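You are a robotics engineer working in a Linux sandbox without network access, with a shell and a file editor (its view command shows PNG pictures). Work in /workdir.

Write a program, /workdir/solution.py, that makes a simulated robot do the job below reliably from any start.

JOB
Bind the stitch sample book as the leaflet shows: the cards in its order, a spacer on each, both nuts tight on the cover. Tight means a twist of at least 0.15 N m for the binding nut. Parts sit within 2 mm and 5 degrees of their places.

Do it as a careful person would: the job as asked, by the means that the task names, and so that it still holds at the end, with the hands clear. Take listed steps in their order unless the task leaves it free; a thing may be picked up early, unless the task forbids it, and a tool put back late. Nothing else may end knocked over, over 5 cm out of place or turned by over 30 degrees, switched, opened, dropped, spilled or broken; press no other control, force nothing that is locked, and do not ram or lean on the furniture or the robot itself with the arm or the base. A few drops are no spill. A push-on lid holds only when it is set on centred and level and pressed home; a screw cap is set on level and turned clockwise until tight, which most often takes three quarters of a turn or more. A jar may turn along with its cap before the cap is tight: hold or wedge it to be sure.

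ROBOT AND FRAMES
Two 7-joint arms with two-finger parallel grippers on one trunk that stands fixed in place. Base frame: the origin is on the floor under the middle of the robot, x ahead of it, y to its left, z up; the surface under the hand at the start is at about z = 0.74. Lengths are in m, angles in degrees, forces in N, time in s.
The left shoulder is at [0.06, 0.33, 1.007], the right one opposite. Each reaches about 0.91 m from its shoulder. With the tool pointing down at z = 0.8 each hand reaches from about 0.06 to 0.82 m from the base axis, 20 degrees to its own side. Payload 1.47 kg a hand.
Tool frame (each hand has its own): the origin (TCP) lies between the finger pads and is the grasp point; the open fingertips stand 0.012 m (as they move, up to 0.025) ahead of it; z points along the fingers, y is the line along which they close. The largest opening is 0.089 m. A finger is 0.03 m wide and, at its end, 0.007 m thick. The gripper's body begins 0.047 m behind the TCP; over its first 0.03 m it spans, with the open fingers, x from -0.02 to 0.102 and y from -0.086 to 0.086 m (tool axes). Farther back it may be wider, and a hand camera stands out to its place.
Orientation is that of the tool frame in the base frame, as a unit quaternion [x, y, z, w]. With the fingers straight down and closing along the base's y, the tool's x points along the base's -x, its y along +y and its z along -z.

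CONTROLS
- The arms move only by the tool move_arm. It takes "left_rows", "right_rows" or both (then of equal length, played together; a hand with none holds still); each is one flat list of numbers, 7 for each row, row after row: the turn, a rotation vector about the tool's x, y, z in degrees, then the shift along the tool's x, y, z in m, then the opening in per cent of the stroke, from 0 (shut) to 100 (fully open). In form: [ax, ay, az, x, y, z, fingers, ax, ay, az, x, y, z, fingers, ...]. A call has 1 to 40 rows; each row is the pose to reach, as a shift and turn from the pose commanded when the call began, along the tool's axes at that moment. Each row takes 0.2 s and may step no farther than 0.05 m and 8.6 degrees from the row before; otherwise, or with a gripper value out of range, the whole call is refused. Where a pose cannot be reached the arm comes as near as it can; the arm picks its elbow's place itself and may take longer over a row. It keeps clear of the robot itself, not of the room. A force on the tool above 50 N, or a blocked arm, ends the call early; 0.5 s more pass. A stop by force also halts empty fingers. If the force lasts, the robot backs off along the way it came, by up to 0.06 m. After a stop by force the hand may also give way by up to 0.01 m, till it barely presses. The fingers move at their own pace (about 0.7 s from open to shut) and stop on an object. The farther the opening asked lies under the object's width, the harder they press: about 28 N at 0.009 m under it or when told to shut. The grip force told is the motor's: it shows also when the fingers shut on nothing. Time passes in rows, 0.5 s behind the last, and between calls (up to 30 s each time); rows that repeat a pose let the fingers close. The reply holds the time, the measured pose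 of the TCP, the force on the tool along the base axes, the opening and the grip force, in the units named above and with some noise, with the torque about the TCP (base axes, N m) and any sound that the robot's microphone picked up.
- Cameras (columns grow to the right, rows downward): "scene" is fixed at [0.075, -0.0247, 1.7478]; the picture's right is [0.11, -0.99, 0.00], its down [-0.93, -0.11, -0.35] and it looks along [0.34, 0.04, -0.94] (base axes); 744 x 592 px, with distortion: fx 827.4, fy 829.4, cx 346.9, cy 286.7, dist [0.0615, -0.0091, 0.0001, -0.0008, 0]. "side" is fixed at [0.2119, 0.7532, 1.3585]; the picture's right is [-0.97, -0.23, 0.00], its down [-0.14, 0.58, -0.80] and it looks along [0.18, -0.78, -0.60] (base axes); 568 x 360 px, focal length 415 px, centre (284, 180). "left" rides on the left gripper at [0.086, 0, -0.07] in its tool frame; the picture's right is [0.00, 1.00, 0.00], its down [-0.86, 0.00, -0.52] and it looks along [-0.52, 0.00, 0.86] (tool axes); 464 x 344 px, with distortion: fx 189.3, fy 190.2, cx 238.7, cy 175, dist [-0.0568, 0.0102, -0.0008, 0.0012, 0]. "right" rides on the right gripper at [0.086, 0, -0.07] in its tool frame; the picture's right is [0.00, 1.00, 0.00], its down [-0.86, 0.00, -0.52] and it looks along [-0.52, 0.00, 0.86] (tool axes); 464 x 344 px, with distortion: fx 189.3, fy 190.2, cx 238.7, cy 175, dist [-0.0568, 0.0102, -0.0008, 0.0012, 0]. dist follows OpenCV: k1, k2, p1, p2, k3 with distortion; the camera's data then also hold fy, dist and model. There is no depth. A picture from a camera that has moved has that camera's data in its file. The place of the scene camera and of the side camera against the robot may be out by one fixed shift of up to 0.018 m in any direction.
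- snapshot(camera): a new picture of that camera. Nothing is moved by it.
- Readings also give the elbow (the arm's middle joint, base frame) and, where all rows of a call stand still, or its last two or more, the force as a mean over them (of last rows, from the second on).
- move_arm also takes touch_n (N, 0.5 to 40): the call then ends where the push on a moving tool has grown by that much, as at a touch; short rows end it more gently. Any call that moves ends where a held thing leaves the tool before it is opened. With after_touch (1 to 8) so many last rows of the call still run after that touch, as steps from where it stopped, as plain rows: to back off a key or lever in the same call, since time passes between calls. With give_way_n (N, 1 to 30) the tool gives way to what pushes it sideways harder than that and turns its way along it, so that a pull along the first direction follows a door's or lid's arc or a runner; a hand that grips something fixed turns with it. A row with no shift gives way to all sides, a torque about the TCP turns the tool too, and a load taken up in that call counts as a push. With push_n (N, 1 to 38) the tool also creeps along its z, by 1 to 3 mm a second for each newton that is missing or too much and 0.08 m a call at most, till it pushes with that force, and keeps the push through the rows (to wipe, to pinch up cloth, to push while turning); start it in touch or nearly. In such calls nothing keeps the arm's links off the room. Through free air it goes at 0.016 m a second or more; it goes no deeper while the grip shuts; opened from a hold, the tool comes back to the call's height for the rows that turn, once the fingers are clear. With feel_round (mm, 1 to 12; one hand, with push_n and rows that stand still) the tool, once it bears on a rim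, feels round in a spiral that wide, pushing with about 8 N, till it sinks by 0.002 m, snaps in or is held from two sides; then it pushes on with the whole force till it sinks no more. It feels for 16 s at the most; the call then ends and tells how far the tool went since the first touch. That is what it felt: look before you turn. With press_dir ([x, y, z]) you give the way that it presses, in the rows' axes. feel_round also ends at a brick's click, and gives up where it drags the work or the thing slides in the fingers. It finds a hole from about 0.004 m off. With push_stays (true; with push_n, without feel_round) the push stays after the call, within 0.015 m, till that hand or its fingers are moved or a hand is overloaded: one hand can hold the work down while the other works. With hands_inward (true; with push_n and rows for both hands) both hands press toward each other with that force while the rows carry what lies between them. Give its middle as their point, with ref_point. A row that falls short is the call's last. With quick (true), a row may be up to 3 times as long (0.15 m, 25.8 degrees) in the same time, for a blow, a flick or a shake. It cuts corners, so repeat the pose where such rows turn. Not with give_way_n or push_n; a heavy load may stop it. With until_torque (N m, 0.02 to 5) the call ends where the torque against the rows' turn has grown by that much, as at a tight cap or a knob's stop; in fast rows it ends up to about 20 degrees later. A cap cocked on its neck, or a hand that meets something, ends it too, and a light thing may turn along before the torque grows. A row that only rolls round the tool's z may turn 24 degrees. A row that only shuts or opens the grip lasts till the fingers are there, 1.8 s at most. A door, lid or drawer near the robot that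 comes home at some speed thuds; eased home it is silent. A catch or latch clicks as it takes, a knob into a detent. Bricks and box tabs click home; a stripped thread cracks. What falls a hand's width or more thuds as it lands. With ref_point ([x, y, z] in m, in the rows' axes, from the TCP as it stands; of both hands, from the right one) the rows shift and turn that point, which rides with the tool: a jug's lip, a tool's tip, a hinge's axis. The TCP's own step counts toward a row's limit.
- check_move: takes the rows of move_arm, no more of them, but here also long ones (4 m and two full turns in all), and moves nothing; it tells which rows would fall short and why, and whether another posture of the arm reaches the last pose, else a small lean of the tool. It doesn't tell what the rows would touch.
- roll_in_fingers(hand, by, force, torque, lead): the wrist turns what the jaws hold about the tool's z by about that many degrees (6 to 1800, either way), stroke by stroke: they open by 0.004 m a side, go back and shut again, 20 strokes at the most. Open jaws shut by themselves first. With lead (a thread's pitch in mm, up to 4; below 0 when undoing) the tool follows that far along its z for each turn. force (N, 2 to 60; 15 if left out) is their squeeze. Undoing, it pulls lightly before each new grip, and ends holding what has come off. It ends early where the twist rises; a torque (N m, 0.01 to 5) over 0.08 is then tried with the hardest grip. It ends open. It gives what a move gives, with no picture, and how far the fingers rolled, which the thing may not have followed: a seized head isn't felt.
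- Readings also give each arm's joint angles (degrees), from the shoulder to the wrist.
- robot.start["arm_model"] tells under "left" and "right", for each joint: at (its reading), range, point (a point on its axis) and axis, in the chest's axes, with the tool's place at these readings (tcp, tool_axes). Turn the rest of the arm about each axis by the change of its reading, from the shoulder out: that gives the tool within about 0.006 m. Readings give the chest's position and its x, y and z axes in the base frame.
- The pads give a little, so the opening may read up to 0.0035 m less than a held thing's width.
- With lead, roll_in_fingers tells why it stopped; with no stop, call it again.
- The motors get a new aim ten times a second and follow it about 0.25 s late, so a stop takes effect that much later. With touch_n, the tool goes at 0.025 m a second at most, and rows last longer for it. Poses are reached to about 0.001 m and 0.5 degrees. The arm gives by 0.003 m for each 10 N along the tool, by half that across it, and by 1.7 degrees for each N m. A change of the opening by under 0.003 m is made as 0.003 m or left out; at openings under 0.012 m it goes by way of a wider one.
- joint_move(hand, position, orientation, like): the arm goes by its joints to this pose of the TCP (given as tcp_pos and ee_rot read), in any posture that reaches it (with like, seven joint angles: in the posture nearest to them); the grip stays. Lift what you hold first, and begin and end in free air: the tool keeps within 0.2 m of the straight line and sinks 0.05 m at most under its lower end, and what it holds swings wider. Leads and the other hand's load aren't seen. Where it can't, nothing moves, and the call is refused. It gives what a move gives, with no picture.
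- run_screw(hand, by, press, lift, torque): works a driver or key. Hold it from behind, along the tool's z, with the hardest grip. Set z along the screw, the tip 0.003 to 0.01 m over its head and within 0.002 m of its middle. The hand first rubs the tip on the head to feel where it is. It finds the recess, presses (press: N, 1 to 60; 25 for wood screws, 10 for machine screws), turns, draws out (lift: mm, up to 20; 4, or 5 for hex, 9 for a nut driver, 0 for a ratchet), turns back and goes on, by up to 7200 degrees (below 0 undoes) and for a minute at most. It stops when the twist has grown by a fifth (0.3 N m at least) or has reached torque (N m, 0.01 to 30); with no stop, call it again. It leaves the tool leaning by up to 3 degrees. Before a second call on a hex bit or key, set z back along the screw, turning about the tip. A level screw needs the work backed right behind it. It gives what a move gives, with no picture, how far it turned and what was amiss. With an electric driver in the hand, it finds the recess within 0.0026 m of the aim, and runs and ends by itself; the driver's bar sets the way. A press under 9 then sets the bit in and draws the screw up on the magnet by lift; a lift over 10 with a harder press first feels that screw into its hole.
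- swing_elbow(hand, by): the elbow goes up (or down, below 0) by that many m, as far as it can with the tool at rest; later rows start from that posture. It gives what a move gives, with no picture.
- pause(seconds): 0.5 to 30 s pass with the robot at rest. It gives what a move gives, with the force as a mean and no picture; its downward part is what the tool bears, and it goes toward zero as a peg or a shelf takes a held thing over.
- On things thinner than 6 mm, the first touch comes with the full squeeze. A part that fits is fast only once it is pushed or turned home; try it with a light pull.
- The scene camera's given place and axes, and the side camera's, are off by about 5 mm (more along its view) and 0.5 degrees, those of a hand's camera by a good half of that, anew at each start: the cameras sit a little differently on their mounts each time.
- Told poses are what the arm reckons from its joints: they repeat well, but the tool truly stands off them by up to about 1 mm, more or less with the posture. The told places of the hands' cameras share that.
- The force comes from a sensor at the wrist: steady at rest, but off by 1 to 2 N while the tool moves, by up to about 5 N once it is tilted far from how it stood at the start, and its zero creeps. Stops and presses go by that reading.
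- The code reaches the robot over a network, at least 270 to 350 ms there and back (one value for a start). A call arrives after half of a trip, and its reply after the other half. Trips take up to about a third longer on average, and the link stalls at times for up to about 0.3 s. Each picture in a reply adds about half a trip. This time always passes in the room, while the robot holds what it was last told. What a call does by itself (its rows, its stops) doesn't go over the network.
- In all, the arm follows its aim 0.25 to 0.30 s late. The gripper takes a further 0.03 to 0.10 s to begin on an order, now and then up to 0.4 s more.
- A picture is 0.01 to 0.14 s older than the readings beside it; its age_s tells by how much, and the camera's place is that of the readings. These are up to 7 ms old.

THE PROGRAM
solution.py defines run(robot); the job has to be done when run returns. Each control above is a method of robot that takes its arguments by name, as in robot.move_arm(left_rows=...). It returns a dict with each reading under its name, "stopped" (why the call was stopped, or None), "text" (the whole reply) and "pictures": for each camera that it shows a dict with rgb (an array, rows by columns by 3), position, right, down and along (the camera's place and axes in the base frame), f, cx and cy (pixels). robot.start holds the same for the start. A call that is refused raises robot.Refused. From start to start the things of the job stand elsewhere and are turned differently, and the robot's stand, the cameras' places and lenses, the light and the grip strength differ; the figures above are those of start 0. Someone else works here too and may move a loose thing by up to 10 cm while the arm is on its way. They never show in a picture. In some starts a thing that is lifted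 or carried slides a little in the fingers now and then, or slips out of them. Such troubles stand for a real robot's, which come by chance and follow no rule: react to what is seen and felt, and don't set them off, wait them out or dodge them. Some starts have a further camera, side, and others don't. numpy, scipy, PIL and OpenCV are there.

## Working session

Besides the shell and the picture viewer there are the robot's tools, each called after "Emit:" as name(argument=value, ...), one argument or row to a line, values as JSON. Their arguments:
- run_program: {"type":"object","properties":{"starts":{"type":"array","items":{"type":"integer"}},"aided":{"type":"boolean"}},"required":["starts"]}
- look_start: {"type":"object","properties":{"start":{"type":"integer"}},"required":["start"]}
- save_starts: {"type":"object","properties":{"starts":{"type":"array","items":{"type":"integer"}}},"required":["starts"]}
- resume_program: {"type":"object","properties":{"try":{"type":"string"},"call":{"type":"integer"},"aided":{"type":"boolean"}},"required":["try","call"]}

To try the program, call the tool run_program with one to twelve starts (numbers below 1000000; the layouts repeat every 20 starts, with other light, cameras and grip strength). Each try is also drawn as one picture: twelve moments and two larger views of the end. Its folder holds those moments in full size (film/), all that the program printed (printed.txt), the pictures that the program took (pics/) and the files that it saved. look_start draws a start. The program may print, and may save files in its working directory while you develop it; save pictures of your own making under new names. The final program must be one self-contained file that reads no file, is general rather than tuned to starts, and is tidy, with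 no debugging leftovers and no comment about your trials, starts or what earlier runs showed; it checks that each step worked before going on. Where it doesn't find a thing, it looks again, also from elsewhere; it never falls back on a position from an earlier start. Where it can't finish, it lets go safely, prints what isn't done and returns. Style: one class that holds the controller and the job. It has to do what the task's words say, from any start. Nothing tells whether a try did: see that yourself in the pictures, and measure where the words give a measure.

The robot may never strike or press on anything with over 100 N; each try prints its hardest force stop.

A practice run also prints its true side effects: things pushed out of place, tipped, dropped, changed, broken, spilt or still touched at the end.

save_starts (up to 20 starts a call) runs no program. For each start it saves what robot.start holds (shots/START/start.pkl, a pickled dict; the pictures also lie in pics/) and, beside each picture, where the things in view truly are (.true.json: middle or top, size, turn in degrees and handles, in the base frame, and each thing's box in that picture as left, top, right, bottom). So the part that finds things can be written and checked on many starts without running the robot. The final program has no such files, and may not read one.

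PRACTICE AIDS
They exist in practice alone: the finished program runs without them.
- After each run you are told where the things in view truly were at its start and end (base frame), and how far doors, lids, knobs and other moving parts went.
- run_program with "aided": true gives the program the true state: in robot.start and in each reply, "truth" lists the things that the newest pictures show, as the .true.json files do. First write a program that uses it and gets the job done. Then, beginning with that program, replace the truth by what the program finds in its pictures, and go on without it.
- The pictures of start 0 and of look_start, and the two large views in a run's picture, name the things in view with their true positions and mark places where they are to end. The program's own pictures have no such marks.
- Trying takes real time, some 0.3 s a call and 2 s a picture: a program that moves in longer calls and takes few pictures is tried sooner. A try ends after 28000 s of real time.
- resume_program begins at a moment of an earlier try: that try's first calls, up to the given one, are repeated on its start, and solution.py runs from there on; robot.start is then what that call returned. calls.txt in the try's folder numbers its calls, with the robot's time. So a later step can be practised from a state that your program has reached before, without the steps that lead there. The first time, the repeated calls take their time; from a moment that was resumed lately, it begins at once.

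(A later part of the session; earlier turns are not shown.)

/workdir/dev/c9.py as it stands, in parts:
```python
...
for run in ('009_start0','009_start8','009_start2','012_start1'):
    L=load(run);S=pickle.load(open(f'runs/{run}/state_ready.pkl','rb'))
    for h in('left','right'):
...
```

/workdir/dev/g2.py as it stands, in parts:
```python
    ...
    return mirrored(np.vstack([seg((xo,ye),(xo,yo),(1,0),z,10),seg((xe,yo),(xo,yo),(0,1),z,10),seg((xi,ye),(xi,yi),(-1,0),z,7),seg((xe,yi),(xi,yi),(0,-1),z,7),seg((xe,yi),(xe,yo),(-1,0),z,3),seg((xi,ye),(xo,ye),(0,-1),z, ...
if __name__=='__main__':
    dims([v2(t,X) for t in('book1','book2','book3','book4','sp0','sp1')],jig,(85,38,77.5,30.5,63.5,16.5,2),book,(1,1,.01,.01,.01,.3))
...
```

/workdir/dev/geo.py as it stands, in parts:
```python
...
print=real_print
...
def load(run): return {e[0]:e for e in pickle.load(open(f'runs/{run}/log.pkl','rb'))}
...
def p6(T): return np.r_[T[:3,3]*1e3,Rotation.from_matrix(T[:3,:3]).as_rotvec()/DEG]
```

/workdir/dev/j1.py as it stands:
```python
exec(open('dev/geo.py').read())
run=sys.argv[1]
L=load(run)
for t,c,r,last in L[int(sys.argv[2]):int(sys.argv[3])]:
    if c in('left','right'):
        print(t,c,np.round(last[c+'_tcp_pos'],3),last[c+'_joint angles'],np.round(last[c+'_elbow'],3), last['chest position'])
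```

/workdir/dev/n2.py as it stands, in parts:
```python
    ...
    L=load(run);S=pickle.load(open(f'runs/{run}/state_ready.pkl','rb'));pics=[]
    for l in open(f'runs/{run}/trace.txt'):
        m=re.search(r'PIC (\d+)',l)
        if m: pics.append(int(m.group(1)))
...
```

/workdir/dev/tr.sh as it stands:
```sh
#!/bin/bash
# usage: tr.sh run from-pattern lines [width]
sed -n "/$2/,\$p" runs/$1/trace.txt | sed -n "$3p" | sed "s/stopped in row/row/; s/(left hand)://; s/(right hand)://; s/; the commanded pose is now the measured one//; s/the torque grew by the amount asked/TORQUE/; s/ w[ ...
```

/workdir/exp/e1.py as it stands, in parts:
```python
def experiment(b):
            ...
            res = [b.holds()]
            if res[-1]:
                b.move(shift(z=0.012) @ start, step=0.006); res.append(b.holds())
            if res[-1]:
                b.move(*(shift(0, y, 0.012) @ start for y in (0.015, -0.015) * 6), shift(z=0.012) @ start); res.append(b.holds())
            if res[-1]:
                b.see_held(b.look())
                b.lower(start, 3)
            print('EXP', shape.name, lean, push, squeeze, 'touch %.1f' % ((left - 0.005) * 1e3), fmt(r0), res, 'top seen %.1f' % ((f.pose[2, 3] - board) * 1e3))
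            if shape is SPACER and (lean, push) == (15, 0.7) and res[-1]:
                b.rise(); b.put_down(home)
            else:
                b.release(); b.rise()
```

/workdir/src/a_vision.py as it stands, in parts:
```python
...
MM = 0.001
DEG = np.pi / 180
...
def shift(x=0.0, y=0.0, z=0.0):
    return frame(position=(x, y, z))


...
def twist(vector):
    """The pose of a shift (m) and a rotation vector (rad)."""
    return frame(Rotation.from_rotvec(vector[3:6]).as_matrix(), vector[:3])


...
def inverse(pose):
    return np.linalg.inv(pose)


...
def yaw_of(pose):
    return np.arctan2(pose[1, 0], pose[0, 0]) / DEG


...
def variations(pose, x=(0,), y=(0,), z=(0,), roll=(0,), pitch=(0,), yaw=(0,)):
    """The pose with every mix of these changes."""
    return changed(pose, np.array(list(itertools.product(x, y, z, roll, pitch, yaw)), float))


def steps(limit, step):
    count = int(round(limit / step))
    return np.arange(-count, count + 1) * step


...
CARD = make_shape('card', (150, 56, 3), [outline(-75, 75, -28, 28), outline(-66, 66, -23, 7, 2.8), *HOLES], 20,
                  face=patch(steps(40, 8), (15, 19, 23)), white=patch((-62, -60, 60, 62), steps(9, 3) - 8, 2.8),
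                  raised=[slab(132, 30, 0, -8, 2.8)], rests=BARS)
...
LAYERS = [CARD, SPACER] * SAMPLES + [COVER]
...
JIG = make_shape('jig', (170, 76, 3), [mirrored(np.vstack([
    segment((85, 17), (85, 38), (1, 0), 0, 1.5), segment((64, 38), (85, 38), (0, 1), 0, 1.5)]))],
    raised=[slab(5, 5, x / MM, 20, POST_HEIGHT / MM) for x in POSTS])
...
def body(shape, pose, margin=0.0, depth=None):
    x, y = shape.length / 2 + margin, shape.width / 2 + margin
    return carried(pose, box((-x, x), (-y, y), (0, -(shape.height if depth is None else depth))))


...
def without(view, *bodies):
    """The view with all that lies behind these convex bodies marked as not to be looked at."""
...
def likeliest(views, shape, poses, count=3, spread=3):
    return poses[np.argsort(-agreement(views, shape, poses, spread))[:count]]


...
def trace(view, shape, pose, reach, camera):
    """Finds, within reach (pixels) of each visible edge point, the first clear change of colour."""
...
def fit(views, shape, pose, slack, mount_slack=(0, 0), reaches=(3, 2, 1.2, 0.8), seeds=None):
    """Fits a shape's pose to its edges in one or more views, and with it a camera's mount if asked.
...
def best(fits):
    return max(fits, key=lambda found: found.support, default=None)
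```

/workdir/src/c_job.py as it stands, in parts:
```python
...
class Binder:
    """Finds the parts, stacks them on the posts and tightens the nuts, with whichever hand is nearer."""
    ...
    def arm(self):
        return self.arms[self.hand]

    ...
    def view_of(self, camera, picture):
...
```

```bash
cd /workdir; cat dev/geo.py | head -50; sed -i 's/L\[int(sys.argv\[2\]):int(sys.argv\[3\])\]/[L[i] for i in range(int(sys.argv[2]),int(sys.argv[3]))]/' dev/j1.py; python3 dev/j1.py 014_start17 0 42
```

```text
import sys,pickle,time
exec(''.join(open('src/'+n).read() for n in('a_vision.py','b_find.py','c_job.py','z_dev.py')))
print=real_print
sys.path.insert(0,'dev')
from truth import *
np.set_printoptions(precision=2,suppress=True,linewidth=150)
def tool_of(r,h): return frame(Rotation.from_quat(r[h+'_ee_rot']).as_matrix(),r[h+'_tcp_pos'])
def hv(e,X=np.eye(4)):
    t,c,r,last=e;v=make_view(r['pictures'][c]);v.camera=v.camera@X
    v.tool=tool_of(last,c);return without(v,*gripper_bodies(v.tool,last[c+'_finger_gap']))
def sv(s,c):
    r=start(s);v=make_view(r['pictures'][c])
    return without(v,*gripper_bodies(tool_of(r,c),r[c+'_finger_gap'])) if c in('left','right') else v
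def load(run): return {e[0]:e for e in pickle.load(open(f'runs/{run}/log.pkl','rb'))}
def draw(v,fs,sc=2,crop=None,text=''):
    im=v.rgb.copy();im=255*(im/255)**.75;im[v.free==0]=im[v.free==0]*.7+(25,0,25)
    im=cv2.resize(np.clip(im,0,255).astype(np.uint8)[...,::-1],None,fx=sc,fy=sc,interpolation=cv2.INTER_CUBIC)
    for f in fs:
        px=seen_edges(v,f.shape,f.shape.edges,f.pose,v.camera)[1]
        for p in px: cv2.circle(im,tuple(np.round((p+.5)*sc-.5).astype(int)),0 if sc<2 else 1,(0,0,255),-1)
        if hasattr(f,'support'): cv2.putText(im,'%.2f'%f.support,tuple((px.mean(0)*sc).astype(int)),0,.45,(0,255,255),1)
    if crop: im=im[int(crop[2]*sc):int(crop[3]*sc),int(crop[0]*sc):int(crop[1]*sc)]
    im=np.ascontiguousarray(im);cv2.putText(im,text,(3,14),0,.5,(0,255,0),1)
    return im
def sheet(ims,cols,out='v/a.png'):
    H=max(i.shape[0] for i in ims);W=max(i.shape[1] for i in ims)
    ims=[cv2.copyMakeBorder(i,0,H-i.shape[0],0,W-i.shape[1],0) for i in ims]
    while len(ims)%cols: ims.append(np.zeros_like(ims[0]))
    cv2.imwrite(out,np.vstack([np.hstack(ims[j:j+cols]) for j in range(0,len(ims),cols)]))
def p6(T): return np.r_[T[:3,3]*1e3,Rotation.from_matrix(T[:3,:3]).as_rotvec()/DEG]
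0 left [0.77 0.15 1.08] [30.1, 26.1, -17.7, 80.0, -6.9, 39.7, -156.4] [0.22 0.26 1.25] [-0.0001, -0.0001, 1.0071]
1 left [0.63 0.07 0.84] [52.7, 43.2, -38.5, 86.1, 29.4, 61.0, 7.3] [0.23 0.17 1.19] [-0.0001, -0.0001, 1.0071]
2 left [0.62 0.06 0.87] [42.5, 36.8, -22.3, 84.4, 15.0, 61.8, -72.8] [0.23 0.2  1.21] [-0.0001, -0.0001, 1.0071]
3 left [0.62 0.06 0.84] [31.4, 37.5, -7.5, 85.9, 5.6, 57.2, -142.6] [0.25 0.22 1.21] [-0.0001, -0.0001, 1.0071]
4 right [0.62 0.06 0.84] [46.1, 53.0, -19.9, 61.6, 16.8, 68.0, 27.1] [ 0.26 -0.15  1.14] [-0.0001, -0.0001, 1.0071]
5 right [0.62 0.06 0.86] [45.9, 51.9, -19.9, 60.0, 16.4, 70.5, 27.3] [ 0.26 -0.15  1.15] [-0.0001, -0.0001, 1.0071]
6 right [0.62 0.06 0.88] [45.6, 51.0, -20.0, 58.1, 16.0, 73.2, 28.1] [ 0.25 -0.16  1.15] [-0.0001, -0.0001, 1.0071]
7 right [0.62 0.06 0.91] [37.6, 50.0, -6.1, 52.9, 4.7, 77.3, -57.4] [ 0.27 -0.18  1.16] [-0.0001, -0.0001, 1.0071]
8 right [0.62 0.06 0.88] [30.9, 51.4, 7.7, 55.4, -6.4, 73.6, -127.5] [ 0.28 -0.19  1.15] [-0.0001, -0.0001, 1.0071]
9 right [ 0.45 -0.22  0.84] [33.3, -0.7, -18.1, 141.6, -0.3, 39.1, -75.1] [ 0.11 -0.32  1.3 ] [-0.0001, -0.0001, 1.0071]
10 right [0.61 0.06 0.83] [41.2, 50.1, -9.6, 66.8, 8.2, 63.6, -58.8] [ 0.26 -0.17  1.16] [-0.0001, -0.0001, 1.0071]
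11 right [0.62 0.06 0.8 ] [39.7, 55.2, -8.9, 61.4, 8.4, 64.3, -59.4] [ 0.27 -0.16  1.13] [-0.0001, -0.0001, 1.0071]
12 right [ 0.48 -0.05  0.84] [62.2, 18.6, -29.6, 118.9, 13.2, 45.4, 24.3] [ 0.15 -0.22  1.27] [-0.0001, -0.0001, 1.0071]
13 right [0.63 0.06 0.83] [38.7, 54.8, -8.0, 57.6, 6.9, 68.0, -58.9] [ 0.28 -0.17  1.13] [-0.0001, -0.0001, 1.0071]
14 right [0.64 0.06 0.81] [37.5, 59.7, -7.6, 52.5, 6.9, 68.2, -59.3] [ 0.29 -0.17  1.11] [-0.0001, -0.0001, 1.0071]
15 left [0.65 0.36 0.83] [30.0, 39.0, -41.2, 94.9, 29.6, 57.6, 68.6] [0.26 0.25 1.21] [-0.0001, -0.0001, 1.0071]
16 left [0.61 0.06 0.82] [54.5, 42.4, -36.9, 89.6, 28.7, 57.6, 98.9] [0.22 0.16 1.2 ] [-0.0001, -0.0001, 1.0071]
17 left [0.62 0.06 0.8 ] [52.3, 46.2, -35.5, 86.4, 29.5, 57.0, 98.5] [0.23 0.16 1.18] [-0.0001, -0.0001, 1.0071]
18 left [0.48 0.17 0.83] [50.8, 8.8, -30.1, 131.4, 6.8, 41.0, 15.6] [0.14 0.28 1.29] [-0.0001, -0.0001, 1.0071]
19 left [0.63 0.06 0.83] [33.1, 40.1, -10.4, 83.7, 8.1, 57.2, -69.4] [0.26 0.21 1.2 ] [-0.0001, -0.0001, 1.0071]
20 left [0.64 0.06 0.81] [33.1, 44.2, -11.4, 80.9, 10.3, 56.0, -71.1] [0.27 0.21 1.18] [-0.0001, -0.0001, 1.0071]
21 right [ 0.65 -0.22  0.84] [29.8, 34.4, -23.7, 94.6, 16.1, 54.3, -89.8] [ 0.25 -0.25  1.22] [-0.0001, -0.0001, 1.0071]
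22 right [0.61 0.06 0.83] [61.5, 59.6, -47.8, 65.0, 42.2, 71.7, 106.1] [ 0.22 -0.11  1.12] [-0.0001, -0.0001, 1.0071]
23 right [0.62 0.06 0.8 ] [57.7, 63.7, -45.8, 59.3, 42.7, 72.4, 107.0] [ 0.24 -0.11  1.1 ] [-0.0001, -0.0001, 1.0071]
24 left [0.62 0.04 0.87] [35.6, 37.4, -11.5, 80.5, 7.8, 62.7, -66.7] [0.24 0.21 1.21] [-0.0001, -0.0001, 1.0071]
25 left [0.68 0.09 0.87] [27.8, 45.8, -11.2, 66.4, 8.8, 68.6, -72.8] [0.28 0.22 1.17] [-0.0001, -0.0001, 1.0071]
26 left [0.56 0.09 0.87] [37.5, 22.6, -13.5, 103.9, 6.6, 54.2, -68.4] [0.19 0.24 1.26] [-0.0001, -0.0001, 1.0071]
27 left [0.48 0.12 0.84] [57.8, 13.1, -31.4, 126.5, 10.3, 42.8, 19.3] [0.14 0.25 1.28] [-0.0001, -0.0001, 1.0071]
28 left [0.63 0.06 0.83] [34.0, 40.2, -11.6, 83.8, 8.8, 57.0, -69.7] [0.26 0.21 1.2 ] [-0.0001, -0.0001, 1.0071]
29 left [0.64 0.06 0.81] [34.0, 44.3, -12.6, 80.7, 11.0, 56.2, -71.3] [0.27 0.2  1.18] [-0.0001, -0.0001, 1.0071]
30 left [0.45 0.34 0.84] [49.6, -4.5, -51.9, 144.1, -5.6, 38.7, 91.8] [0.1  0.35 1.3 ] [-0.0001, -0.0001, 1.0071]
31 left [0.61 0.06 0.82] [169.0, -48.9, -129.1, 88.4, -41.2, 62.8, -40.4] [0.31 0.34 1.18] [-0.0001, -0.0001, 1.0071]
32 left [0.62 0.06 0.8 ] [169.1, -55.5, -127.3, 82.8, -44.9, 65.8, -40.9] [0.32 0.34 1.15] [-0.0001, -0.0001, 1.0071]
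33 left [0.62 0.04 0.87] [169.9, -51.8, -122.1, 79.0, -44.0, 72.9, -39.7] [0.31 0.33 1.17] [-0.0001, -0.0001, 1.0071]
34 left [0.68 0.09 0.87] [171.9, -57.1, -126.0, 65.1, -44.0, 77.2, -49.4] [0.33 0.33 1.14] [-0.0001, -0.0001, 1.0071]
35 left [0.56 0.09 0.87] [153.9, -39.9, -116.3, 102.0, -39.7, 64.1, -39.0] [0.27 0.38 1.22] [-0.0001, -0.0001, 1.0071]
36 left [0.61 0.06 0.82] [165.3, -52.7, -122.8, 87.7, -46.7, 65.9, -38.3] [0.31 0.35 1.16] [-0.0001, -0.0001, 1.0071]
37 left [0.62 0.06 0.8 ] [168.8, -56.1, -125.9, 82.4, -46.2, 66.9, -40.4] [0.32 0.34 1.15] [-0.0001, -0.0001, 1.0071]
38 left [0.62 0.04 0.88] [169.1, -53.3, -119.6, 78.2, -46.3, 74.5, -39.1] [0.32 0.33 1.16] [-0.0001, -0.0001, 1.0071]
39 left [0.68 0.09 0.87] [170.7, -59.1, -121.9, 64.3, -47.7, 79.3, -48.4] [0.33 0.33 1.13] [-0.0001, -0.0001, 1.0071]
40 left [0.56 0.09 0.87] [152.6, -42.4, -113.5, 101.3, -42.6, 66.0, -37.7] [0.27 0.39 1.21] [-0.0001, -0.0001, 1.0071]
41 left [0.61 0.06 0.83] [163.7, -55.1, -119.3, 87.1, -49.9, 68.0, -37.0] [0.32 0.36 1.15] [-0.0001, -0.0001, 1.0071]
```

```bash
cd /workdir; grep -l joint_move runs/*/calls.txt; grep -l swing_elbow runs/*/calls.txt; cat > dev/j2.py <<'E'
exec(open('dev/geo.py').read())
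import glob,os
for run in sorted(glob.glob('runs/'+sys.argv[1]+'*/log.pkl')):
    run=run.split('/')[1]
    L=load(run)
    out=[]
    for i in sorted(L):
        t,c,r,last=L[i]
        if c in('left','right'):
            j=last[c+'_joint angles']
            if j[1]<5 or abs(j[0])>100: out.append('%d%s(%.2f,%.2f):%d,%d,%d'%(t,c[0],*last[c+'_tcp_pos'][:2],*j[:3]))
    print(run,len(L),' '.join(out[:14]),len(out))
E
python3 dev/j2.py 014; python3 dev/j2.py 009
```

```text
runs/013_start0/calls.txt
014_start0 61 4r(0.52,0.01):-119,-31,151 5r(0.52,0.01):-119,-28,151 6r(0.52,0.01):-120,-30,153 7r(0.36,-0.27):-54,-44,68 8r(0.51,0.01):-90,-53,111 9r(0.52,0.01):-94,-56,114 10r(0.38,-0.10):-49,-23,84 11r(0.53,0.01):-109,-38,138 12r(0.54,0.01):-112,-41,139 13l(0.55,0.29):122,-31,-113 14l(0.51,0.01):167,-41,-122 15l(0.52,0.01):167,-47,-122 16l(0.38,0.12):141,13,-107 17l(0.53,0.01):165,-47,-118 42
014_start14 54 0r(0.75,-0.17):-113,-49,100 1r(0.62,-0.12):-127,-40,139 2r(0.63,-0.14):-137,-33,149 3r(0.62,-0.13):-138,-34,152 7r(0.44,-0.43):-102,-33,87 8r(0.61,-0.14):-112,-52,115 9r(0.62,-0.16):-114,-50,112 10r(0.68,-0.11):-127,-59,117 11r(0.56,-0.11):-99,-46,107 12r(0.48,-0.25):-90,-17,100 13r(0.63,-0.14):-116,-55,115 14r(0.64,-0.14):-119,-58,118 18r(0.48,-0.19):-94,-16,111 19r(0.63,-0.14):-133,-39,144 48
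014_start17 129 9r(0.45,-0.22):33,0,-18 30l(0.45,0.34):49,-4,-51 31l(0.61,0.06):169,-48,-129 32l(0.62,0.06):169,-55,-127 33l(0.62,0.04):169,-51,-122 34l(0.68,0.09):171,-57,-126 35l(0.56,0.09):153,-39,-116 36l(0.61,0.06):165,-52,-122 37l(0.62,0.06):168,-56,-125 38l(0.62,0.04):169,-53,-119 39l(0.68,0.09):170,-59,-121 40l(0.56,0.09):152,-42,-113 41l(0.61,0.06):163,-55,-119 42l(0.61,0.06):164,-56,-118 100
014_start18 95 10r(0.48,-0.10):100,52,-83 26l(0.45,0.29):37,-3,-31 38r(0.54,-0.28):124,-30,-114 39r(0.61,0.01):175,-61,-118 40r(0.62,0.01):175,-66,-115 5
014_start2 87 0r(0.72,-0.19):-105,-39,101 2r(0.58,-0.08):-124,-33,144 3r(0.57,-0.09):-129,-27,150 4r(0.57,-0.09):-131,-29,153 8r(0.40,-0.38):-108,58,102 53l(0.40,0.21):20,-6,-1 6
014_start3 62 7r(0.39,-0.28):35,-13,-27 13l(0.60,0.29):134,-36,-122 15l(0.51,0.20):104,-22,-86 16l(0.60,0.30):134,-36,-123 17l(0.56,0.01):170,-48,-124 18l(0.56,-0.01):172,-46,-121 19l(0.62,0.04):171,-50,-124 20l(0.50,0.04):156,-35,-113 21l(0.56,0.01):169,-51,-121 22l(0.57,0.01):170,-54,-122 23l(0.43,0.12):140,-9,-110 24l(0.58,0.01):170,-52,-121 25l(0.59,0.01):171,-56,-123 32l(0.40,0.29):82,-48,-76 37
014_start5 74 7r(0.29,-0.38):-126,85,111 16l(0.32,0.02):25,0,24 25l(0.29,0.19):5,-31,28 29l(0.34,0.05):1,-9,43 35l(0.40,0.19):-11,-8,34 41r(0.39,-0.38):-100,89,104 44l(0.41,0.10):-8,-14,34 49l(0.41,0.10):-8,-14,35 54l(0.41,0.10):-7,-14,34 9
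014_start9 62 0r(0.69,-0.11):-94,-42,95 2r(0.58,-0.05):-119,-37,139 3r(0.58,-0.05):-118,-36,138 4r(0.58,-0.04):-127,-30,151 5r(0.57,-0.04):-127,-32,152 9r(0.40,-0.34):-77,-44,76 10r(0.56,-0.04):-98,-57,109 11r(0.56,-0.04):-98,-58,109 12r(0.57,-0.04):-101,-60,111 13r(0.43,-0.15):-65,-28,91 14r(0.58,-0.04):-101,-59,110 15r(0.59,-0.04):-105,-61,112 32l(0.40,0.24):30,-8,-15 13
009_start0 68 4r(0.52,0.01):-119,-31,151 5r(0.52,0.01):-119,-28,151 6r(0.52,0.01):-120,-30,152 7r(0.36,-0.27):-54,-43,67 8r(0.51,0.01):-90,-52,111 9r(0.52,0.01):-93,-55,114 10r(0.52,0.01):-92,-53,111 11r(0.38,-0.10):-47,-20,84 12r(0.53,0.01):-110,-37,139 13r(0.54,0.01):-114,-40,142 14r(0.54,0.01):-112,-38,139 15l(0.55,0.29):123,-30,-114 16l(0.51,0.01):167,-40,-123 17l(0.52,0.01):167,-46,-122 25
009_start2 97 0r(0.72,-0.19):-105,-38,101 2r(0.58,-0.08):-124,-33,144 3r(0.57,-0.09):-129,-27,150 4r(0.57,-0.09):-131,-29,153 8r(0.40,-0.37):-82,-43,75 9r(0.56,-0.09):-98,-54,108 10r(0.57,-0.09):-102,-57,111 11r(0.57,-0.09):-101,-55,108 12r(0.43,-0.20):-65,-26,85 13r(0.58,-0.09):-103,-55,110 14r(0.59,-0.09):-106,-58,112 15r(0.59,-0.09):-105,-56,110 32l(0.40,0.21):22,-7,-2 13
009_start3 66 7r(0.39,-0.28):32,-13,-24 19l(0.43,0.12):112,34,-86 20l(0.43,0.12):111,33,-85 36l(0.40,0.29):104,66,-102 40l(0.43,0.07):113,55,-87 43l(0.43,0.01):111,58,-84 56r(0.51,-0.18):68,1,-55 59r(0.39,-0.06):77,-8,-41 60r(0.41,-0.29):55,-28,-54 61r(0.60,-0.29):130,-30,-122 63l(0.39,0.08):133,33,-106 64l(0.41,0.31):121,26,-128 65l(0.60,0.31):130,-29,-125 13
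009_start5 60 7r(0.29,-0.38):-126,84,111 19l(0.32,0.02):23,0,26 33l(0.29,0.19):6,-31,28 41l(0.40,0.20):-12,-8,34 50l(0.41,0.10):-5,-13,32 53l(0.29,-0.02):4,-14,48 54l(0.31,0.21):0,-38,17 55l(0.50,0.21):-5,2,16 58r(0.31,-0.39):-119,98,117 9
009_start8 70 7r(0.39,-0.33):100,65,-102 11r(0.43,-0.15):112,51,-92 27r(0.43,-0.10):112,31,-82 31l(0.40,0.25):11,-10,2 52r(0.51,-0.23):104,7,-99 53l(0.51,0.15):15,2,1 55l(0.30,-0.02):35,3,19 7
```

```bash
cd /workdir; grep -n joint_move runs/013_start0/calls.txt | cut -c1-260; cat runs/013_start0/printed.txt | cut -c1-300 | head -20; grep -n -B3 -A10 joint_move exp/*.py | cut -c1-200 | head -60; sed -n 250,455p src/a_vision.py
```

```text
49:49 122.2 s joint_move
51:51 127.2 s joint_move
53:53 132.6 s joint_move
EXP got [335.7 -134.7 758.2 | 3.80 3.77 -29.58]
EXP refused 0 0.16 180 it found no way there; nothing moved
EXP pic 12 0 0.16 0
EXP pic 13 -15 0.16 180
EXP refused 0 0.125 180 it found no way there; nothing moved
EXP pic 14 0 0.125 0
wall 137.42553758621216 epoch 1798136761.6976616
exp/e3.py-14-        for half in (180, 0):
exp/e3.py-15-            tool = cam @ turn('z', half) @ turn('x', -14) @ inverse(b.arm.camera)
exp/e3.py-16-            try:
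exp/e3.py:17:                b.readings = b.robot.joint_move(hand='left', position=tool[:3, 3].tolist(), orientation=Rotation.from_matrix(tool[:3, :3]).as_quat().tolist())
exp/e3.py-18-            except Exception as e:
exp/e3.py-19-                print('EXP refused', up, dist, half, str(e)[:100]); continue
exp/e3.py-20-            b.look()
exp/e3.py-21-            print('EXP pic', len(LOG) - 1, up, dist, half)
exp/e3.py-22-            break


def without(view, *bodies):
    """The view with all that lies behind these convex bodies marked as not to be looked at."""
    free = view.free.copy()
    for corners in bodies:
        ahead = corners[(corners - view.camera[:3, 3]) @ view.camera[:3, 2] > 0.01]
        if len(ahead) > 2:
            hull = cv2.convexHull(np.round(project(view, ahead)).astype(np.int32))
            cv2.fillConvexPoly(free, hull, 0)
            cv2.polylines(free, [hull], True, 0, 3)
    return SimpleNamespace(**{**vars(view), 'free': free, 'maps': {}})


def gripper_bodies(tool, gap):
    inner, tip, wide = gap / 2, fingertip(gap), (-0.016, 0.016)
    finger = [box(wide, (inner, inner + 0.007), (tip - 0.06, tip)),
              box(wide, (inner, inner + 0.014), (tip - 0.06, tip - 0.018)),
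              np.vstack([box(wide, (inner + 0.002, inner + 0.028), (tip - 0.06, tip - 0.04)),
                         box(wide, (0.008, 0.075), (-0.07,))])]
    palm = box((-0.03, 0.03), (-0.05, 0.05), (-0.08, -0.059))
    return [carried(tool, corners) for corners in [palm, *finger, *(part * (1, -1, 1) for part in finger)]]


def colour_at(view, points):
    """The median log colour at these points, or None where too few of them show."""
    pixels = project(view, points)
    pixels = pixels[visible(view, pixels)]
    if len(pixels) < 4:
        return None
    return np.log(np.maximum(np.median(sample(view.rgb, pixels), 0), 0) + 4)


def tint(log_colour):
    """Red against green and yellow against blue, whatever the brightness."""
    red, green, blue = np.moveaxis(log_colour, -1, 0)
    return np.stack([(red - green) / 2 ** 0.5, (red + green - 2 * blue) / 6 ** 0.5], -1)


def rectify(view, plane, xs, ys):
    """The picture laid onto a plane's grid (rows follow ys), and where it shows anything."""
    grid = np.stack(np.meshgrid(xs, ys, [0.0]), -1)[:, :, 0]
    pixels = project(view, carried(plane, grid))
    return np.maximum(sample(view.rgb, pixels, cv2.INTER_LINEAR), 0), visible(view, pixels)


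# ---------------------------------------------------------------- fitting shapes to edges

def edge_maps(rgb, free, spread, colour=None):
    """For each of sixteen directions, how clearly (0 to 1) the colour changes across it nearby.
    Where a tint is given, only those edges count that lead off something of that tint."""
    smooth = cv2.GaussianBlur(np.log(rgb + 25), (0, 0), 0.9)
    gx, gy = (cv2.Sobel(smooth, cv2.CV_32F, *order, scale=0.125) for order in ((1, 0), (0, 1)))
    xx, xy, yy = (gx * gx).sum(2), (gx * gy).sum(2), (gy * gy).sum(2)
    ways = [(np.cos(angle), np.sin(angle)) for angle in np.arange(16) * np.pi / 8]
    across = [np.sqrt(np.maximum(xx * c * c + 2 * xy * c * s + yy * s * s, 0)) for c, s in ways[:8]]
    free = cv2.erode(free.astype(np.uint8), np.ones((5, 5), np.uint8))
    if colour is not None:
        off = np.linalg.norm(tint(np.log(cv2.GaussianBlur(rgb, (0, 0), 0.7) + 4)) - colour, axis=-1)
        alike = np.clip((0.33 - off) / 0.15, 0, 1).astype(np.float32)
    maps = []
    for k, (c, s) in enumerate(ways[:8 if colour is None else 16]):
        clear = np.maximum(across[k % 8] - 1.5 * across[(k + 4) % 8] - 0.008, 0) * free
        clear = (clear / (clear + 0.025)).astype(np.float32)
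        if colour is not None:
            clear *= cv2.warpAffine(alike, np.array([[1, 0, 1.8 * c], [0, 1, 1.8 * s]]), alike.shape[::-1])
        maps.append(cv2.GaussianBlur(cv2.dilate(clear, np.ones((spread, spread), np.uint8)), (0, 0), spread / 4))
    return np.array(maps * (16 // len(maps)))


def direction_bin(directions):
    return np.round(np.arctan2(directions[..., 1], directions[..., 0]) / (np.pi / 8)).astype(int) % 16


def unit(vectors):
    return vectors / (np.linalg.norm(vectors, axis=-1, keepdims=True) + 1e-12)


def nut_outline(eye):
    """Points on a nut's outline as seen from a place in its frame, the outward and the lengthwise directions."""
    sight = unit(eye - KNOB[:3, 3])
    first = unit(np.cross(sight, (1, 0.01, 0)))
    normals = NUT_RIM[:, 3:4] * first + NUT_RIM[:, 4:5] * np.cross(sight, first)
    level = normals * (1, 1, 0)
    corners = NUT_PROFILE[(np.stack([np.linalg.norm(level, axis=-1), normals[..., 2]], -1) @ NUT_PROFILE.T).argmax(-1)]
    return unit(level) * corners[..., :1] + corners[..., 1:] * (0, 0, 1), normals, np.cross(sight, normals)


def seen_edges(view, shape, edges, poses, camera):
    """Edge points for one pose or a stack of them: in the part's frame, as pixels, and the
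    unit direction in the picture that leads off the face. Seen from below, the underside counts."""
    axes = np.swapaxes(poses[..., :3, :3], -1, -2)
    eye = np.swapaxes(axes @ (camera[:3, 3] - poses[..., :3, 3])[..., None], -1, -2)
    points = edges[:, :3] - (eye[..., 2:] < 0) * np.array([0, 0, shape.height])
    normals = np.broadcast_to(edges[:, 3:], points.shape).copy()
    tangents = np.cross((0, 0, 1), normals)
    if shape is NUT:
        rim = slice(len(NUT_RIM))
        points[..., rim, :], normals[..., rim, :], tangents[..., rim, :] = nut_outline(eye)
    places = points @ axes + poses[..., None, :3, 3]
    pixels = project(view, places, camera)
    across = unit(project(view, places + 1e-4 * tangents @ axes, camera) - pixels)[..., ::-1] * (-1, 1)
    side = ((project(view, places + 1e-4 * normals @ axes, camera) - pixels) * across).sum(-1, keepdims=True)
    return points, pixels, np.where(side < 0, -across, across)


def agreement(views, shape, poses, spread):
    """For each of many poses, how well (0 to 1) the shape's edges agree with the pictures."""
    edges = shape.edges[::max(1, len(shape.edges) // 60)]
    scores = np.zeros(len(poses))
    for view in views:
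        key = spread, shape.colour is None
        if key not in view.maps:
            view.maps[key] = edge_maps(view.rgb, view.free, spread, shape.colour)
        for first in range(0, len(poses), 2000):
            _, pixels, across = seen_edges(view, shape, edges, poses[first:first + 2000], view.camera)
            column, row = np.moveaxis(np.clip(np.round(pixels), 0, np.array(view.free.shape[::-1]) - 1).astype(int), -1, 0)
            hits = view.maps[key][direction_bin(across), row, column].sum(1)
            scores[first:first + 2000] += hits / np.maximum(view.free[row, column].sum(1), 0.6 * len(edges))
    return scores / len(views)


def likeliest(views, shape, poses, count=3, spread=3):
    return poses[np.argsort(-agreement(views, shape, poses, spread))[:count]]


def brass_level(profile, on_rim):
    """What falls off along lines that lead out of a nut: yellow or glare at its rim, brightness at its hole."""
    logs = np.log(profile + 4)
    glare = np.maximum(logs[..., 0] - logs[:, -1:, 0], 0)
    return np.where(on_rim[:, None], tint(logs)[..., 1] + 0.5 * glare, logs[..., 0])


def trace(view, shape, pose, reach, camera):
    """Finds, within reach (pixels) of each visible edge point, the first clear change of colour."""
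    points, pixels, across = seen_edges(view, shape, shape.edges, pose, camera)
    eye = carried(inverse(pose), camera[:3, 3])
    edge_on = shape.width / MM * sharpness(view, pose) * abs(eye[2]) < 4.5 * np.hypot(eye[1], eye[2])
    shown = visible(view, pixels - 2 * across) & visible(view, pixels + 2 * across) & (shape is NUT or not edge_on)
    points, pixels, across = points[shown], pixels[shown], across[shown]
    endwise = np.abs(shape.edges[shown, 3]) > 0.7
    if not shown.any():
        return SimpleNamespace(points=points, pixels=pixels, across=across, endwise=endwise, shown=endwise)
    offsets = steps(reach + 1, 0.25)
    along = across[:, ::-1] * (-1, 1)
    comb = offsets[:, None, None] * across[:, None, None] + steps(0.8, 0.8)[:, None] * along[:, None, None]
    profile = np.maximum(sample(view.rgb, pixels[:, None, None] + comb).mean(2), 0)
    if shape is NUT:
        shine = brass_level(profile, np.flatnonzero(shown) < len(NUT_RIM)) * profile.mean((1, 2))[:, None]
        slope = shine[:, :-4] - shine[:, 4:]
    else:
        slope = np.linalg.norm(profile[:, :-4] - profile[:, 4:], axis=2)
    before, middle, after = slope[:, :-2], slope[:, 1:-1], slope[:, 2:]
    peaks = middle * (middle > before) * (middle >= after)
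    clear = peaks > np.maximum(0.45 * peaks.max(1), 0.045 * profile.mean((1, 2)))[:, None]
    pick = np.arange(len(points)), clear.argmax(1)
    bend = np.minimum(before[pick] - 2 * middle[pick] + after[pick], -1e-9)
    found = offsets[3:-3][pick[1]] + 0.25 * np.clip(0.5 * (before[pick] - after[pick]) / bend, -1, 1)
    keep = clear.any(1)
    return SimpleNamespace(points=points[keep], pixels=(pixels + found[:, None] * across)[keep],
                           across=across[keep], endwise=endwise[keep], shown=endwise)


def fit(views, shape, pose, slack, mount_slack=(0, 0), reaches=(3, 2, 1.2, 0.8), seeds=None):
    """Fits a shape's pose to its edges in one or more views, and with it a camera's mount if asked.

    slack is how far the pose may be off: x, y, z in mm and roll, pitch, yaw in degrees. Edges are
    sought within each of the reaches (mm) in turn, at first round the seeds, if each view has its
    own idea of the pose. The result's support is the share of the visible edges that lie where
    the pose puts them, with those along the shape and across it counted alike.
    """
    scale = np.repeat([MM, DEG, MM, DEG], 3) * np.concatenate([slack, np.repeat(mount_slack, 3)])
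    loose = np.flatnonzero(scale)

    def poses(values):
        change = np.zeros(12)
        change[loose] = values * scale[loose]
        return pose @ twist(change[:6]), twist(change[6:])

    def misses(values):
        part, mount = poses(values)
        return np.concatenate([((project(view, carried(part, seen.points), view.camera @ mount) - seen.pixels)
                                * seen.across).sum(1) for view, seen in zip(views, traces)])

    values = np.zeros(len(loose))
    for reach in np.maximum(np.array(reaches) * max(sharpness(view, pose) for view in views), 1.5):
        part, mount = poses(values)
        traces = [trace(view, shape, seed, reach, view.camera @ mount)
                  for view, seed in zip(views, seeds or [part] * len(views))]
        errors, seeds = misses(values), None
        slopes = np.column_stack([(misses(values + 1e-3 * way) - errors) / 1e-3 for way in np.eye(len(loose))])
        change = np.zeros(len(loose))
        for width in reach * np.array([1, 0.5, 0.3, 0.2, 0.2, 0.2]):
            weighted = slopes.T / (1 + ((errors + slopes @ change) / width) ** 2)
            change = -np.linalg.solve(weighted @ slopes + np.eye(len(loose)), weighted @ errors + values)
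        values = values + change
    part, mount = poses(values)
    agree = np.concatenate([seen.endwise for seen in traces])[np.abs(misses(values)) < 0.6]
    shown, whole = np.concatenate([seen.shown for seen in traces]), np.abs(shape.edges[:, 3]) > 0.7
    shares = [(agree == kind).sum() / max((shown == kind).sum(), 0.45 * (whole == kind).sum() * len(views))
              for kind in (True, False)]
    return SimpleNamespace(shape=shape, pose=part, mount=mount, support=float(np.sqrt(np.prod(shares))))


def best(fits):
    return max(fits, key=lambda found: found.support, default=None)
```

```bash
cd /workdir; cat > dev/z1.py <<'E'
exec(open('dev/geo.py').read())
import re,glob
def binder(run):
    b=Binder.__new__(Binder); vars(b).update(pickle.load(open(f'runs/{run}/state_ready.pkl','rb'))); return b
def vec(s): 
    v=np.array([float(x) for x in s.replace('|',' ').split()]); return np.r_[v[:3]*MM,v[3:]*DEG]
if __name__=='__main__':
  for run in sys.argv[1:]:
    b=binder(run);L=load(run);pic=None;layer=0;rows=[]
    lines=open(f'runs/{run}/trace.txt').read().split('\n')
    print(run)
    for i,l in enumerate(lines):
        m=re.search(r'PIC (\d+)',l)
        if m: pic=int(m[1])
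        if l.startswith('jig') and lines[i-1].startswith('held'):
            nxt=next((x for x in lines[i:] if x.startswith('pressed')),None)
            if not nxt: continue
            layer=int(nxt.split()[1]);high=float(nxt.split()[3])
            if len(rows)>16: break
            held=twist(vec(re.findall(r'\[(.*?)\]',lines[i-1])[1]))
            t,c,r,last=L[pic];b.readings=last;b.hand=c;book=b.arm.book
            v=b.view_of(c,r['pictures'][c])
            stack=body(CARD,book@shift(z=(layer+1)*.003),.001,(layer+1)*.003)
            v=without(v,body(LAYERS[layer],held,.001),stack)
            f0=fit([v],JIG,book,(0.3,0.3,0,0,0,0.05),reaches=(2,1.2,.8))
            gs=likeliest([v],JIG,variations(book,steps(4.5,1.5),steps(3,1.5),steps(4,1)),3)
            f=best(fit([v],JIG,g,(2,2,2,0,0,0.1),reaches=(1.5,1.2,.8)) for g in [book,*gs])
            rows.append(1)
            print(' ',pic,c[0],layer,'j2 %4d'%last[c+'_joint angles'][1],'%.2f'%f0.support,'%.2f'%f.support,p6(inverse(book)@f.pose)[[0,1,2,5]],'touch %.1f'%(high+.1*layer))
E
python3 dev/z1.py 014_start17 014_start0 014_start3 014_start18
```

```text
014_start17
  10 r 0 j2   50 0.82 0.74 [-0.32 -0.19 -0.44  0.03] touch 0.0
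  13 r 1 j2   54 0.73 1.00 [ 0.1  -0.57 -0.84 -0.01] touch -1.3
  16 l 2 j2   42 0.86 0.88 [-0.32 -0.15 -0.16  0.01] touch -0.5
  19 l 3 j2   40 0.75 0.75 [ 0.25  0.17 -0.64 -0.02] touch -0.6
  22 r 4 j2   59 0.63 0.75 [-0.07  0.44 -0.6   0.  ] touch -1.6
  28 l 5 j2   40 0.65 0.77 [ 0.18 -0.02 -1.48 -0.01] touch -0.6
  31 l 6 j2  -48 0.48 0.78 [0.04 2.55 2.15 0.01] touch 2.9
  36 l 6 j2  -52 0.43 0.70 [ 0.07  2.73  2.27 -0.  ] touch 3.1
  41 l 6 j2  -55 0.46 0.86 [-0.06  2.48  1.9  -0.  ] touch 2.8
  42 l 6 j2  -56 0.47 0.80 [-0.18  2.52  2.08  0.01] touch 2.8
  47 l 6 j2  -58 0.44 0.78 [-0.04  2.65  2.27 -0.01] touch 2.8
  52 l 6 j2  -60 0.50 0.82 [-0.17  2.62  2.01  0.  ] touch 2.8
  57 l 6 j2  -62 0.56 0.82 [-0.14  2.4   1.39 -0.01] touch 2.9
  62 l 6 j2  -64 0.37 0.82 [0.05 2.51 2.   0.02] touch 2.5
  67 l 6 j2  -64 0.40 0.78 [ 0.07  2.63  1.73 -0.01] touch 2.7
  72 l 6 j2  -65 0.39 0.76 [ 0.07  2.79  2.21 -0.  ] touch 2.7
  77 l 6 j2  -65 0.39 0.79 [ 0.03  2.71  1.47 -0.  ] touch 2.7
014_start0
  8 r 0 j2  -53 0.61 0.85 [ 0.53  0.39 -1.08 -0.03] touch 0.0
  11 r 1 j2  -38 0.64 1.00 [-0.11 -0.45 -1.31  0.02] touch -0.3
  14 l 2 j2  -41 0.63 0.87 [-0.02  0.1  -1.71  0.01] touch -0.5
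  17 l 3 j2  -47 0.69 0.96 [-0.   -0.37 -1.54 -0.01] touch -0.6
  20 r 4 j2   44 0.89 0.91 [ 0.03 -0.   -0.15  0.01] touch 0.9
  23 r 5 j2   45 1.00 1.00 [-0.2   0.15 -0.54  0.01] touch 0.6
  26 l 6 j2  -49 0.62 0.77 [ 0.17 -0.14 -1.2   0.  ] touch -0.7
  29 l 7 j2  -51 0.59 0.90 [ 0.23 -0.34 -1.08  0.01] touch -0.6
  32 l 8 j2  -48 0.62 0.76 [ 0.13  0.06 -0.98 -0.  ] touch -0.4
  35 l 9 j2  -55 0.63 0.72 [-0.13 -0.25 -0.86 -0.02] touch -0.3
  44 r 10 j2   50 0.58 0.85 [-0.09  0.11 -0.68  0.03] touch 0.9
014_start3
  8 r 0 j2   35 0.58 0.74 [-0.04  0.28 -0.86  0.03] touch -0.2
  11 r 1 j2   38 0.87 0.98 [ 0.07  0.17 -0.7   0.03] touch -0.2
  21 l 2 j2  -51 0.69 0.93 [ 0.07 -0.38 -1.02  0.01] touch -0.3
  24 l 3 j2  -52 0.71 1.00 [ 0.07 -0.39 -1.4  -0.02] touch -0.2
  27 r 4 j2   49 0.60 0.80 [ 0.18  0.34 -1.07  0.02] touch -0.2
  30 r 5 j2   40 0.85 0.92 [-0.25  0.16 -0.51 -0.  ] touch -0.3
  33 l 6 j2  -55 0.63 0.82 [ 0.23 -0.21 -0.97 -0.02] touch -0.2
  36 l 7 j2  -57 0.69 0.85 [-0.05 -0.29 -1.35 -0.01] touch -0.1
  39 l 8 j2  -54 0.63 0.82 [ 0.19 -0.35 -0.94 -0.02] touch -0.2
  42 l 9 j2  -58 0.53 0.75 [-0.08 -0.42 -0.64 -0.02] touch -0.3
  45 r 10 j2   53 0.49 0.72 [ 0.1   0.47 -1.37  0.  ] touch 1.4
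014_start18
  8 r 0 j2   71 0.00 0.85 [ 0.46 -0.96 -0.64  0.  ] touch -0.1
  11 r 1 j2   72 0.00 1.00 [ 0.18 -1.27 -0.9  -0.01] touch -0.2
  14 l 2 j2   47 0.77 0.96 [-0.25  0.14 -1.17  0.03] touch -0.5
  17 l 3 j2   45 0.93 1.00 [-0.3  -0.07 -1.28 -0.01] touch -0.3
  20 r 4 j2   65 0.00 0.82 [ 0.78 -0.97 -0.75 -0.02] touch -0.1
  21 r 4 j2   64 0.00 0.82 [ 0.43 -1.11 -0.78 -0.01] touch -0.1
  24 r 5 j2   54 0.96 1.00 [ 0.71  0.21 -0.35  0.02] touch 0.0
  27 l 6 j2   42 0.59 0.76 [ 0.03 -0.06 -1.15  0.03] touch -0.2
  30 l 7 j2   46 0.75 0.89 [-0.05  0.02 -1.34  0.01] touch -0.2
  33 l 8 j2   52 0.60 0.80 [-0.18  0.24 -1.35  0.02] touch -0.3
  36 l 9 j2   46 0.56 0.75 [ 0.02 -0.07 -1.43 -0.03] touch -0.4
  39 r 10 j2  -61 0.45 0.70 [ 0.82  0.56 -0.59  0.03] touch 2.1
```

```bash
cd /workdir; dev/tr.sh 014_start9 "^nut height" 1,40 260; grep -n "^leaflet" runs/014_start9/trace.txt; python3 - <<'E'
exec(open('/workdir/dev/geo.py').read())
s=pickle.load(open('runs/014_start9/state_ready.pkl','rb'))
print(p6(s['leaflet']),yaw_of(s['leaflet']),p6(s['book']))
E
```

```text
nut height -0.1 True
 #328 t704 r n14 (0.3201 -0.39 1.011) y90 j-51 e[0.0 0.1 -1.0 | 0.08 -0.24 0.16] F(-0.1 -0.1 -0.6) Tz-0.01 g0.0/20 
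 #329 t708 l n14 (0.6169 0.1584 0.8499) y3 j-18 e[1.6 -0.9 -0.1 | 0.11 0.23 -0.09] F(-0.1 -0.1 0) Tz0.00 g88.8/0 
 #330 PIC 59 left
 #331 t710 l n4 (0.6742 0.2019 0.85) y3 j-12 e[1.3 -1.1 -0.2 | 0.23 0.01 0.02] F(-0.2 0.3 0.3) Tz0.01 g88.8/0 
 #332 PIC 60 left
 #333 t713 l n5 (0.6383 0.1217 0.8503) y3 j-20 e[0.8 -0.8 -0.5 | 0.23 0.12 0.02] F(0 0.4 0) Tz0.00 g88.8/0 
 #334 PIC 61 left
survey nut 3 ((0.73 [668.3 171.7 753.8 | 35.25 34.87 103.28] 43))
plan (left True True 19.43 True False False [2.5 14.6 12.1 | -37.01 -31.15 -94.66])
Stopped because a nut lies out of reach. Not done: the second nut, trying the first nut again.
 #335 t715 l n2 (0.6383 0.1218 0.8502) y3 j-20 e[0.7 -0.7 -0.3 | 0.18 0.10 0.02] F(0 0.4 0.2) Tz0.00 g88.8/0 
 #336 t718 l n14 (0.3203 0.3894 1.01) y-90 j86 e[0.6 -0.3 0.4 | 0.00 0.00 -0.32] F(0.1 0.5 0.1) Tz-0.01 g88.8/0 
wall 1640.5695312023163 epoch 1798138705.8279188
4:leaflet 0.7194 [-7.2 -14.3 7.5 | -1.56 1.61 0.30]
[688.25 -71.53 742.34  47.81 -45.13 -79.55] -87.9816487629957 [572.74 -40.43 749.78   0.     0.   -89.91]
```

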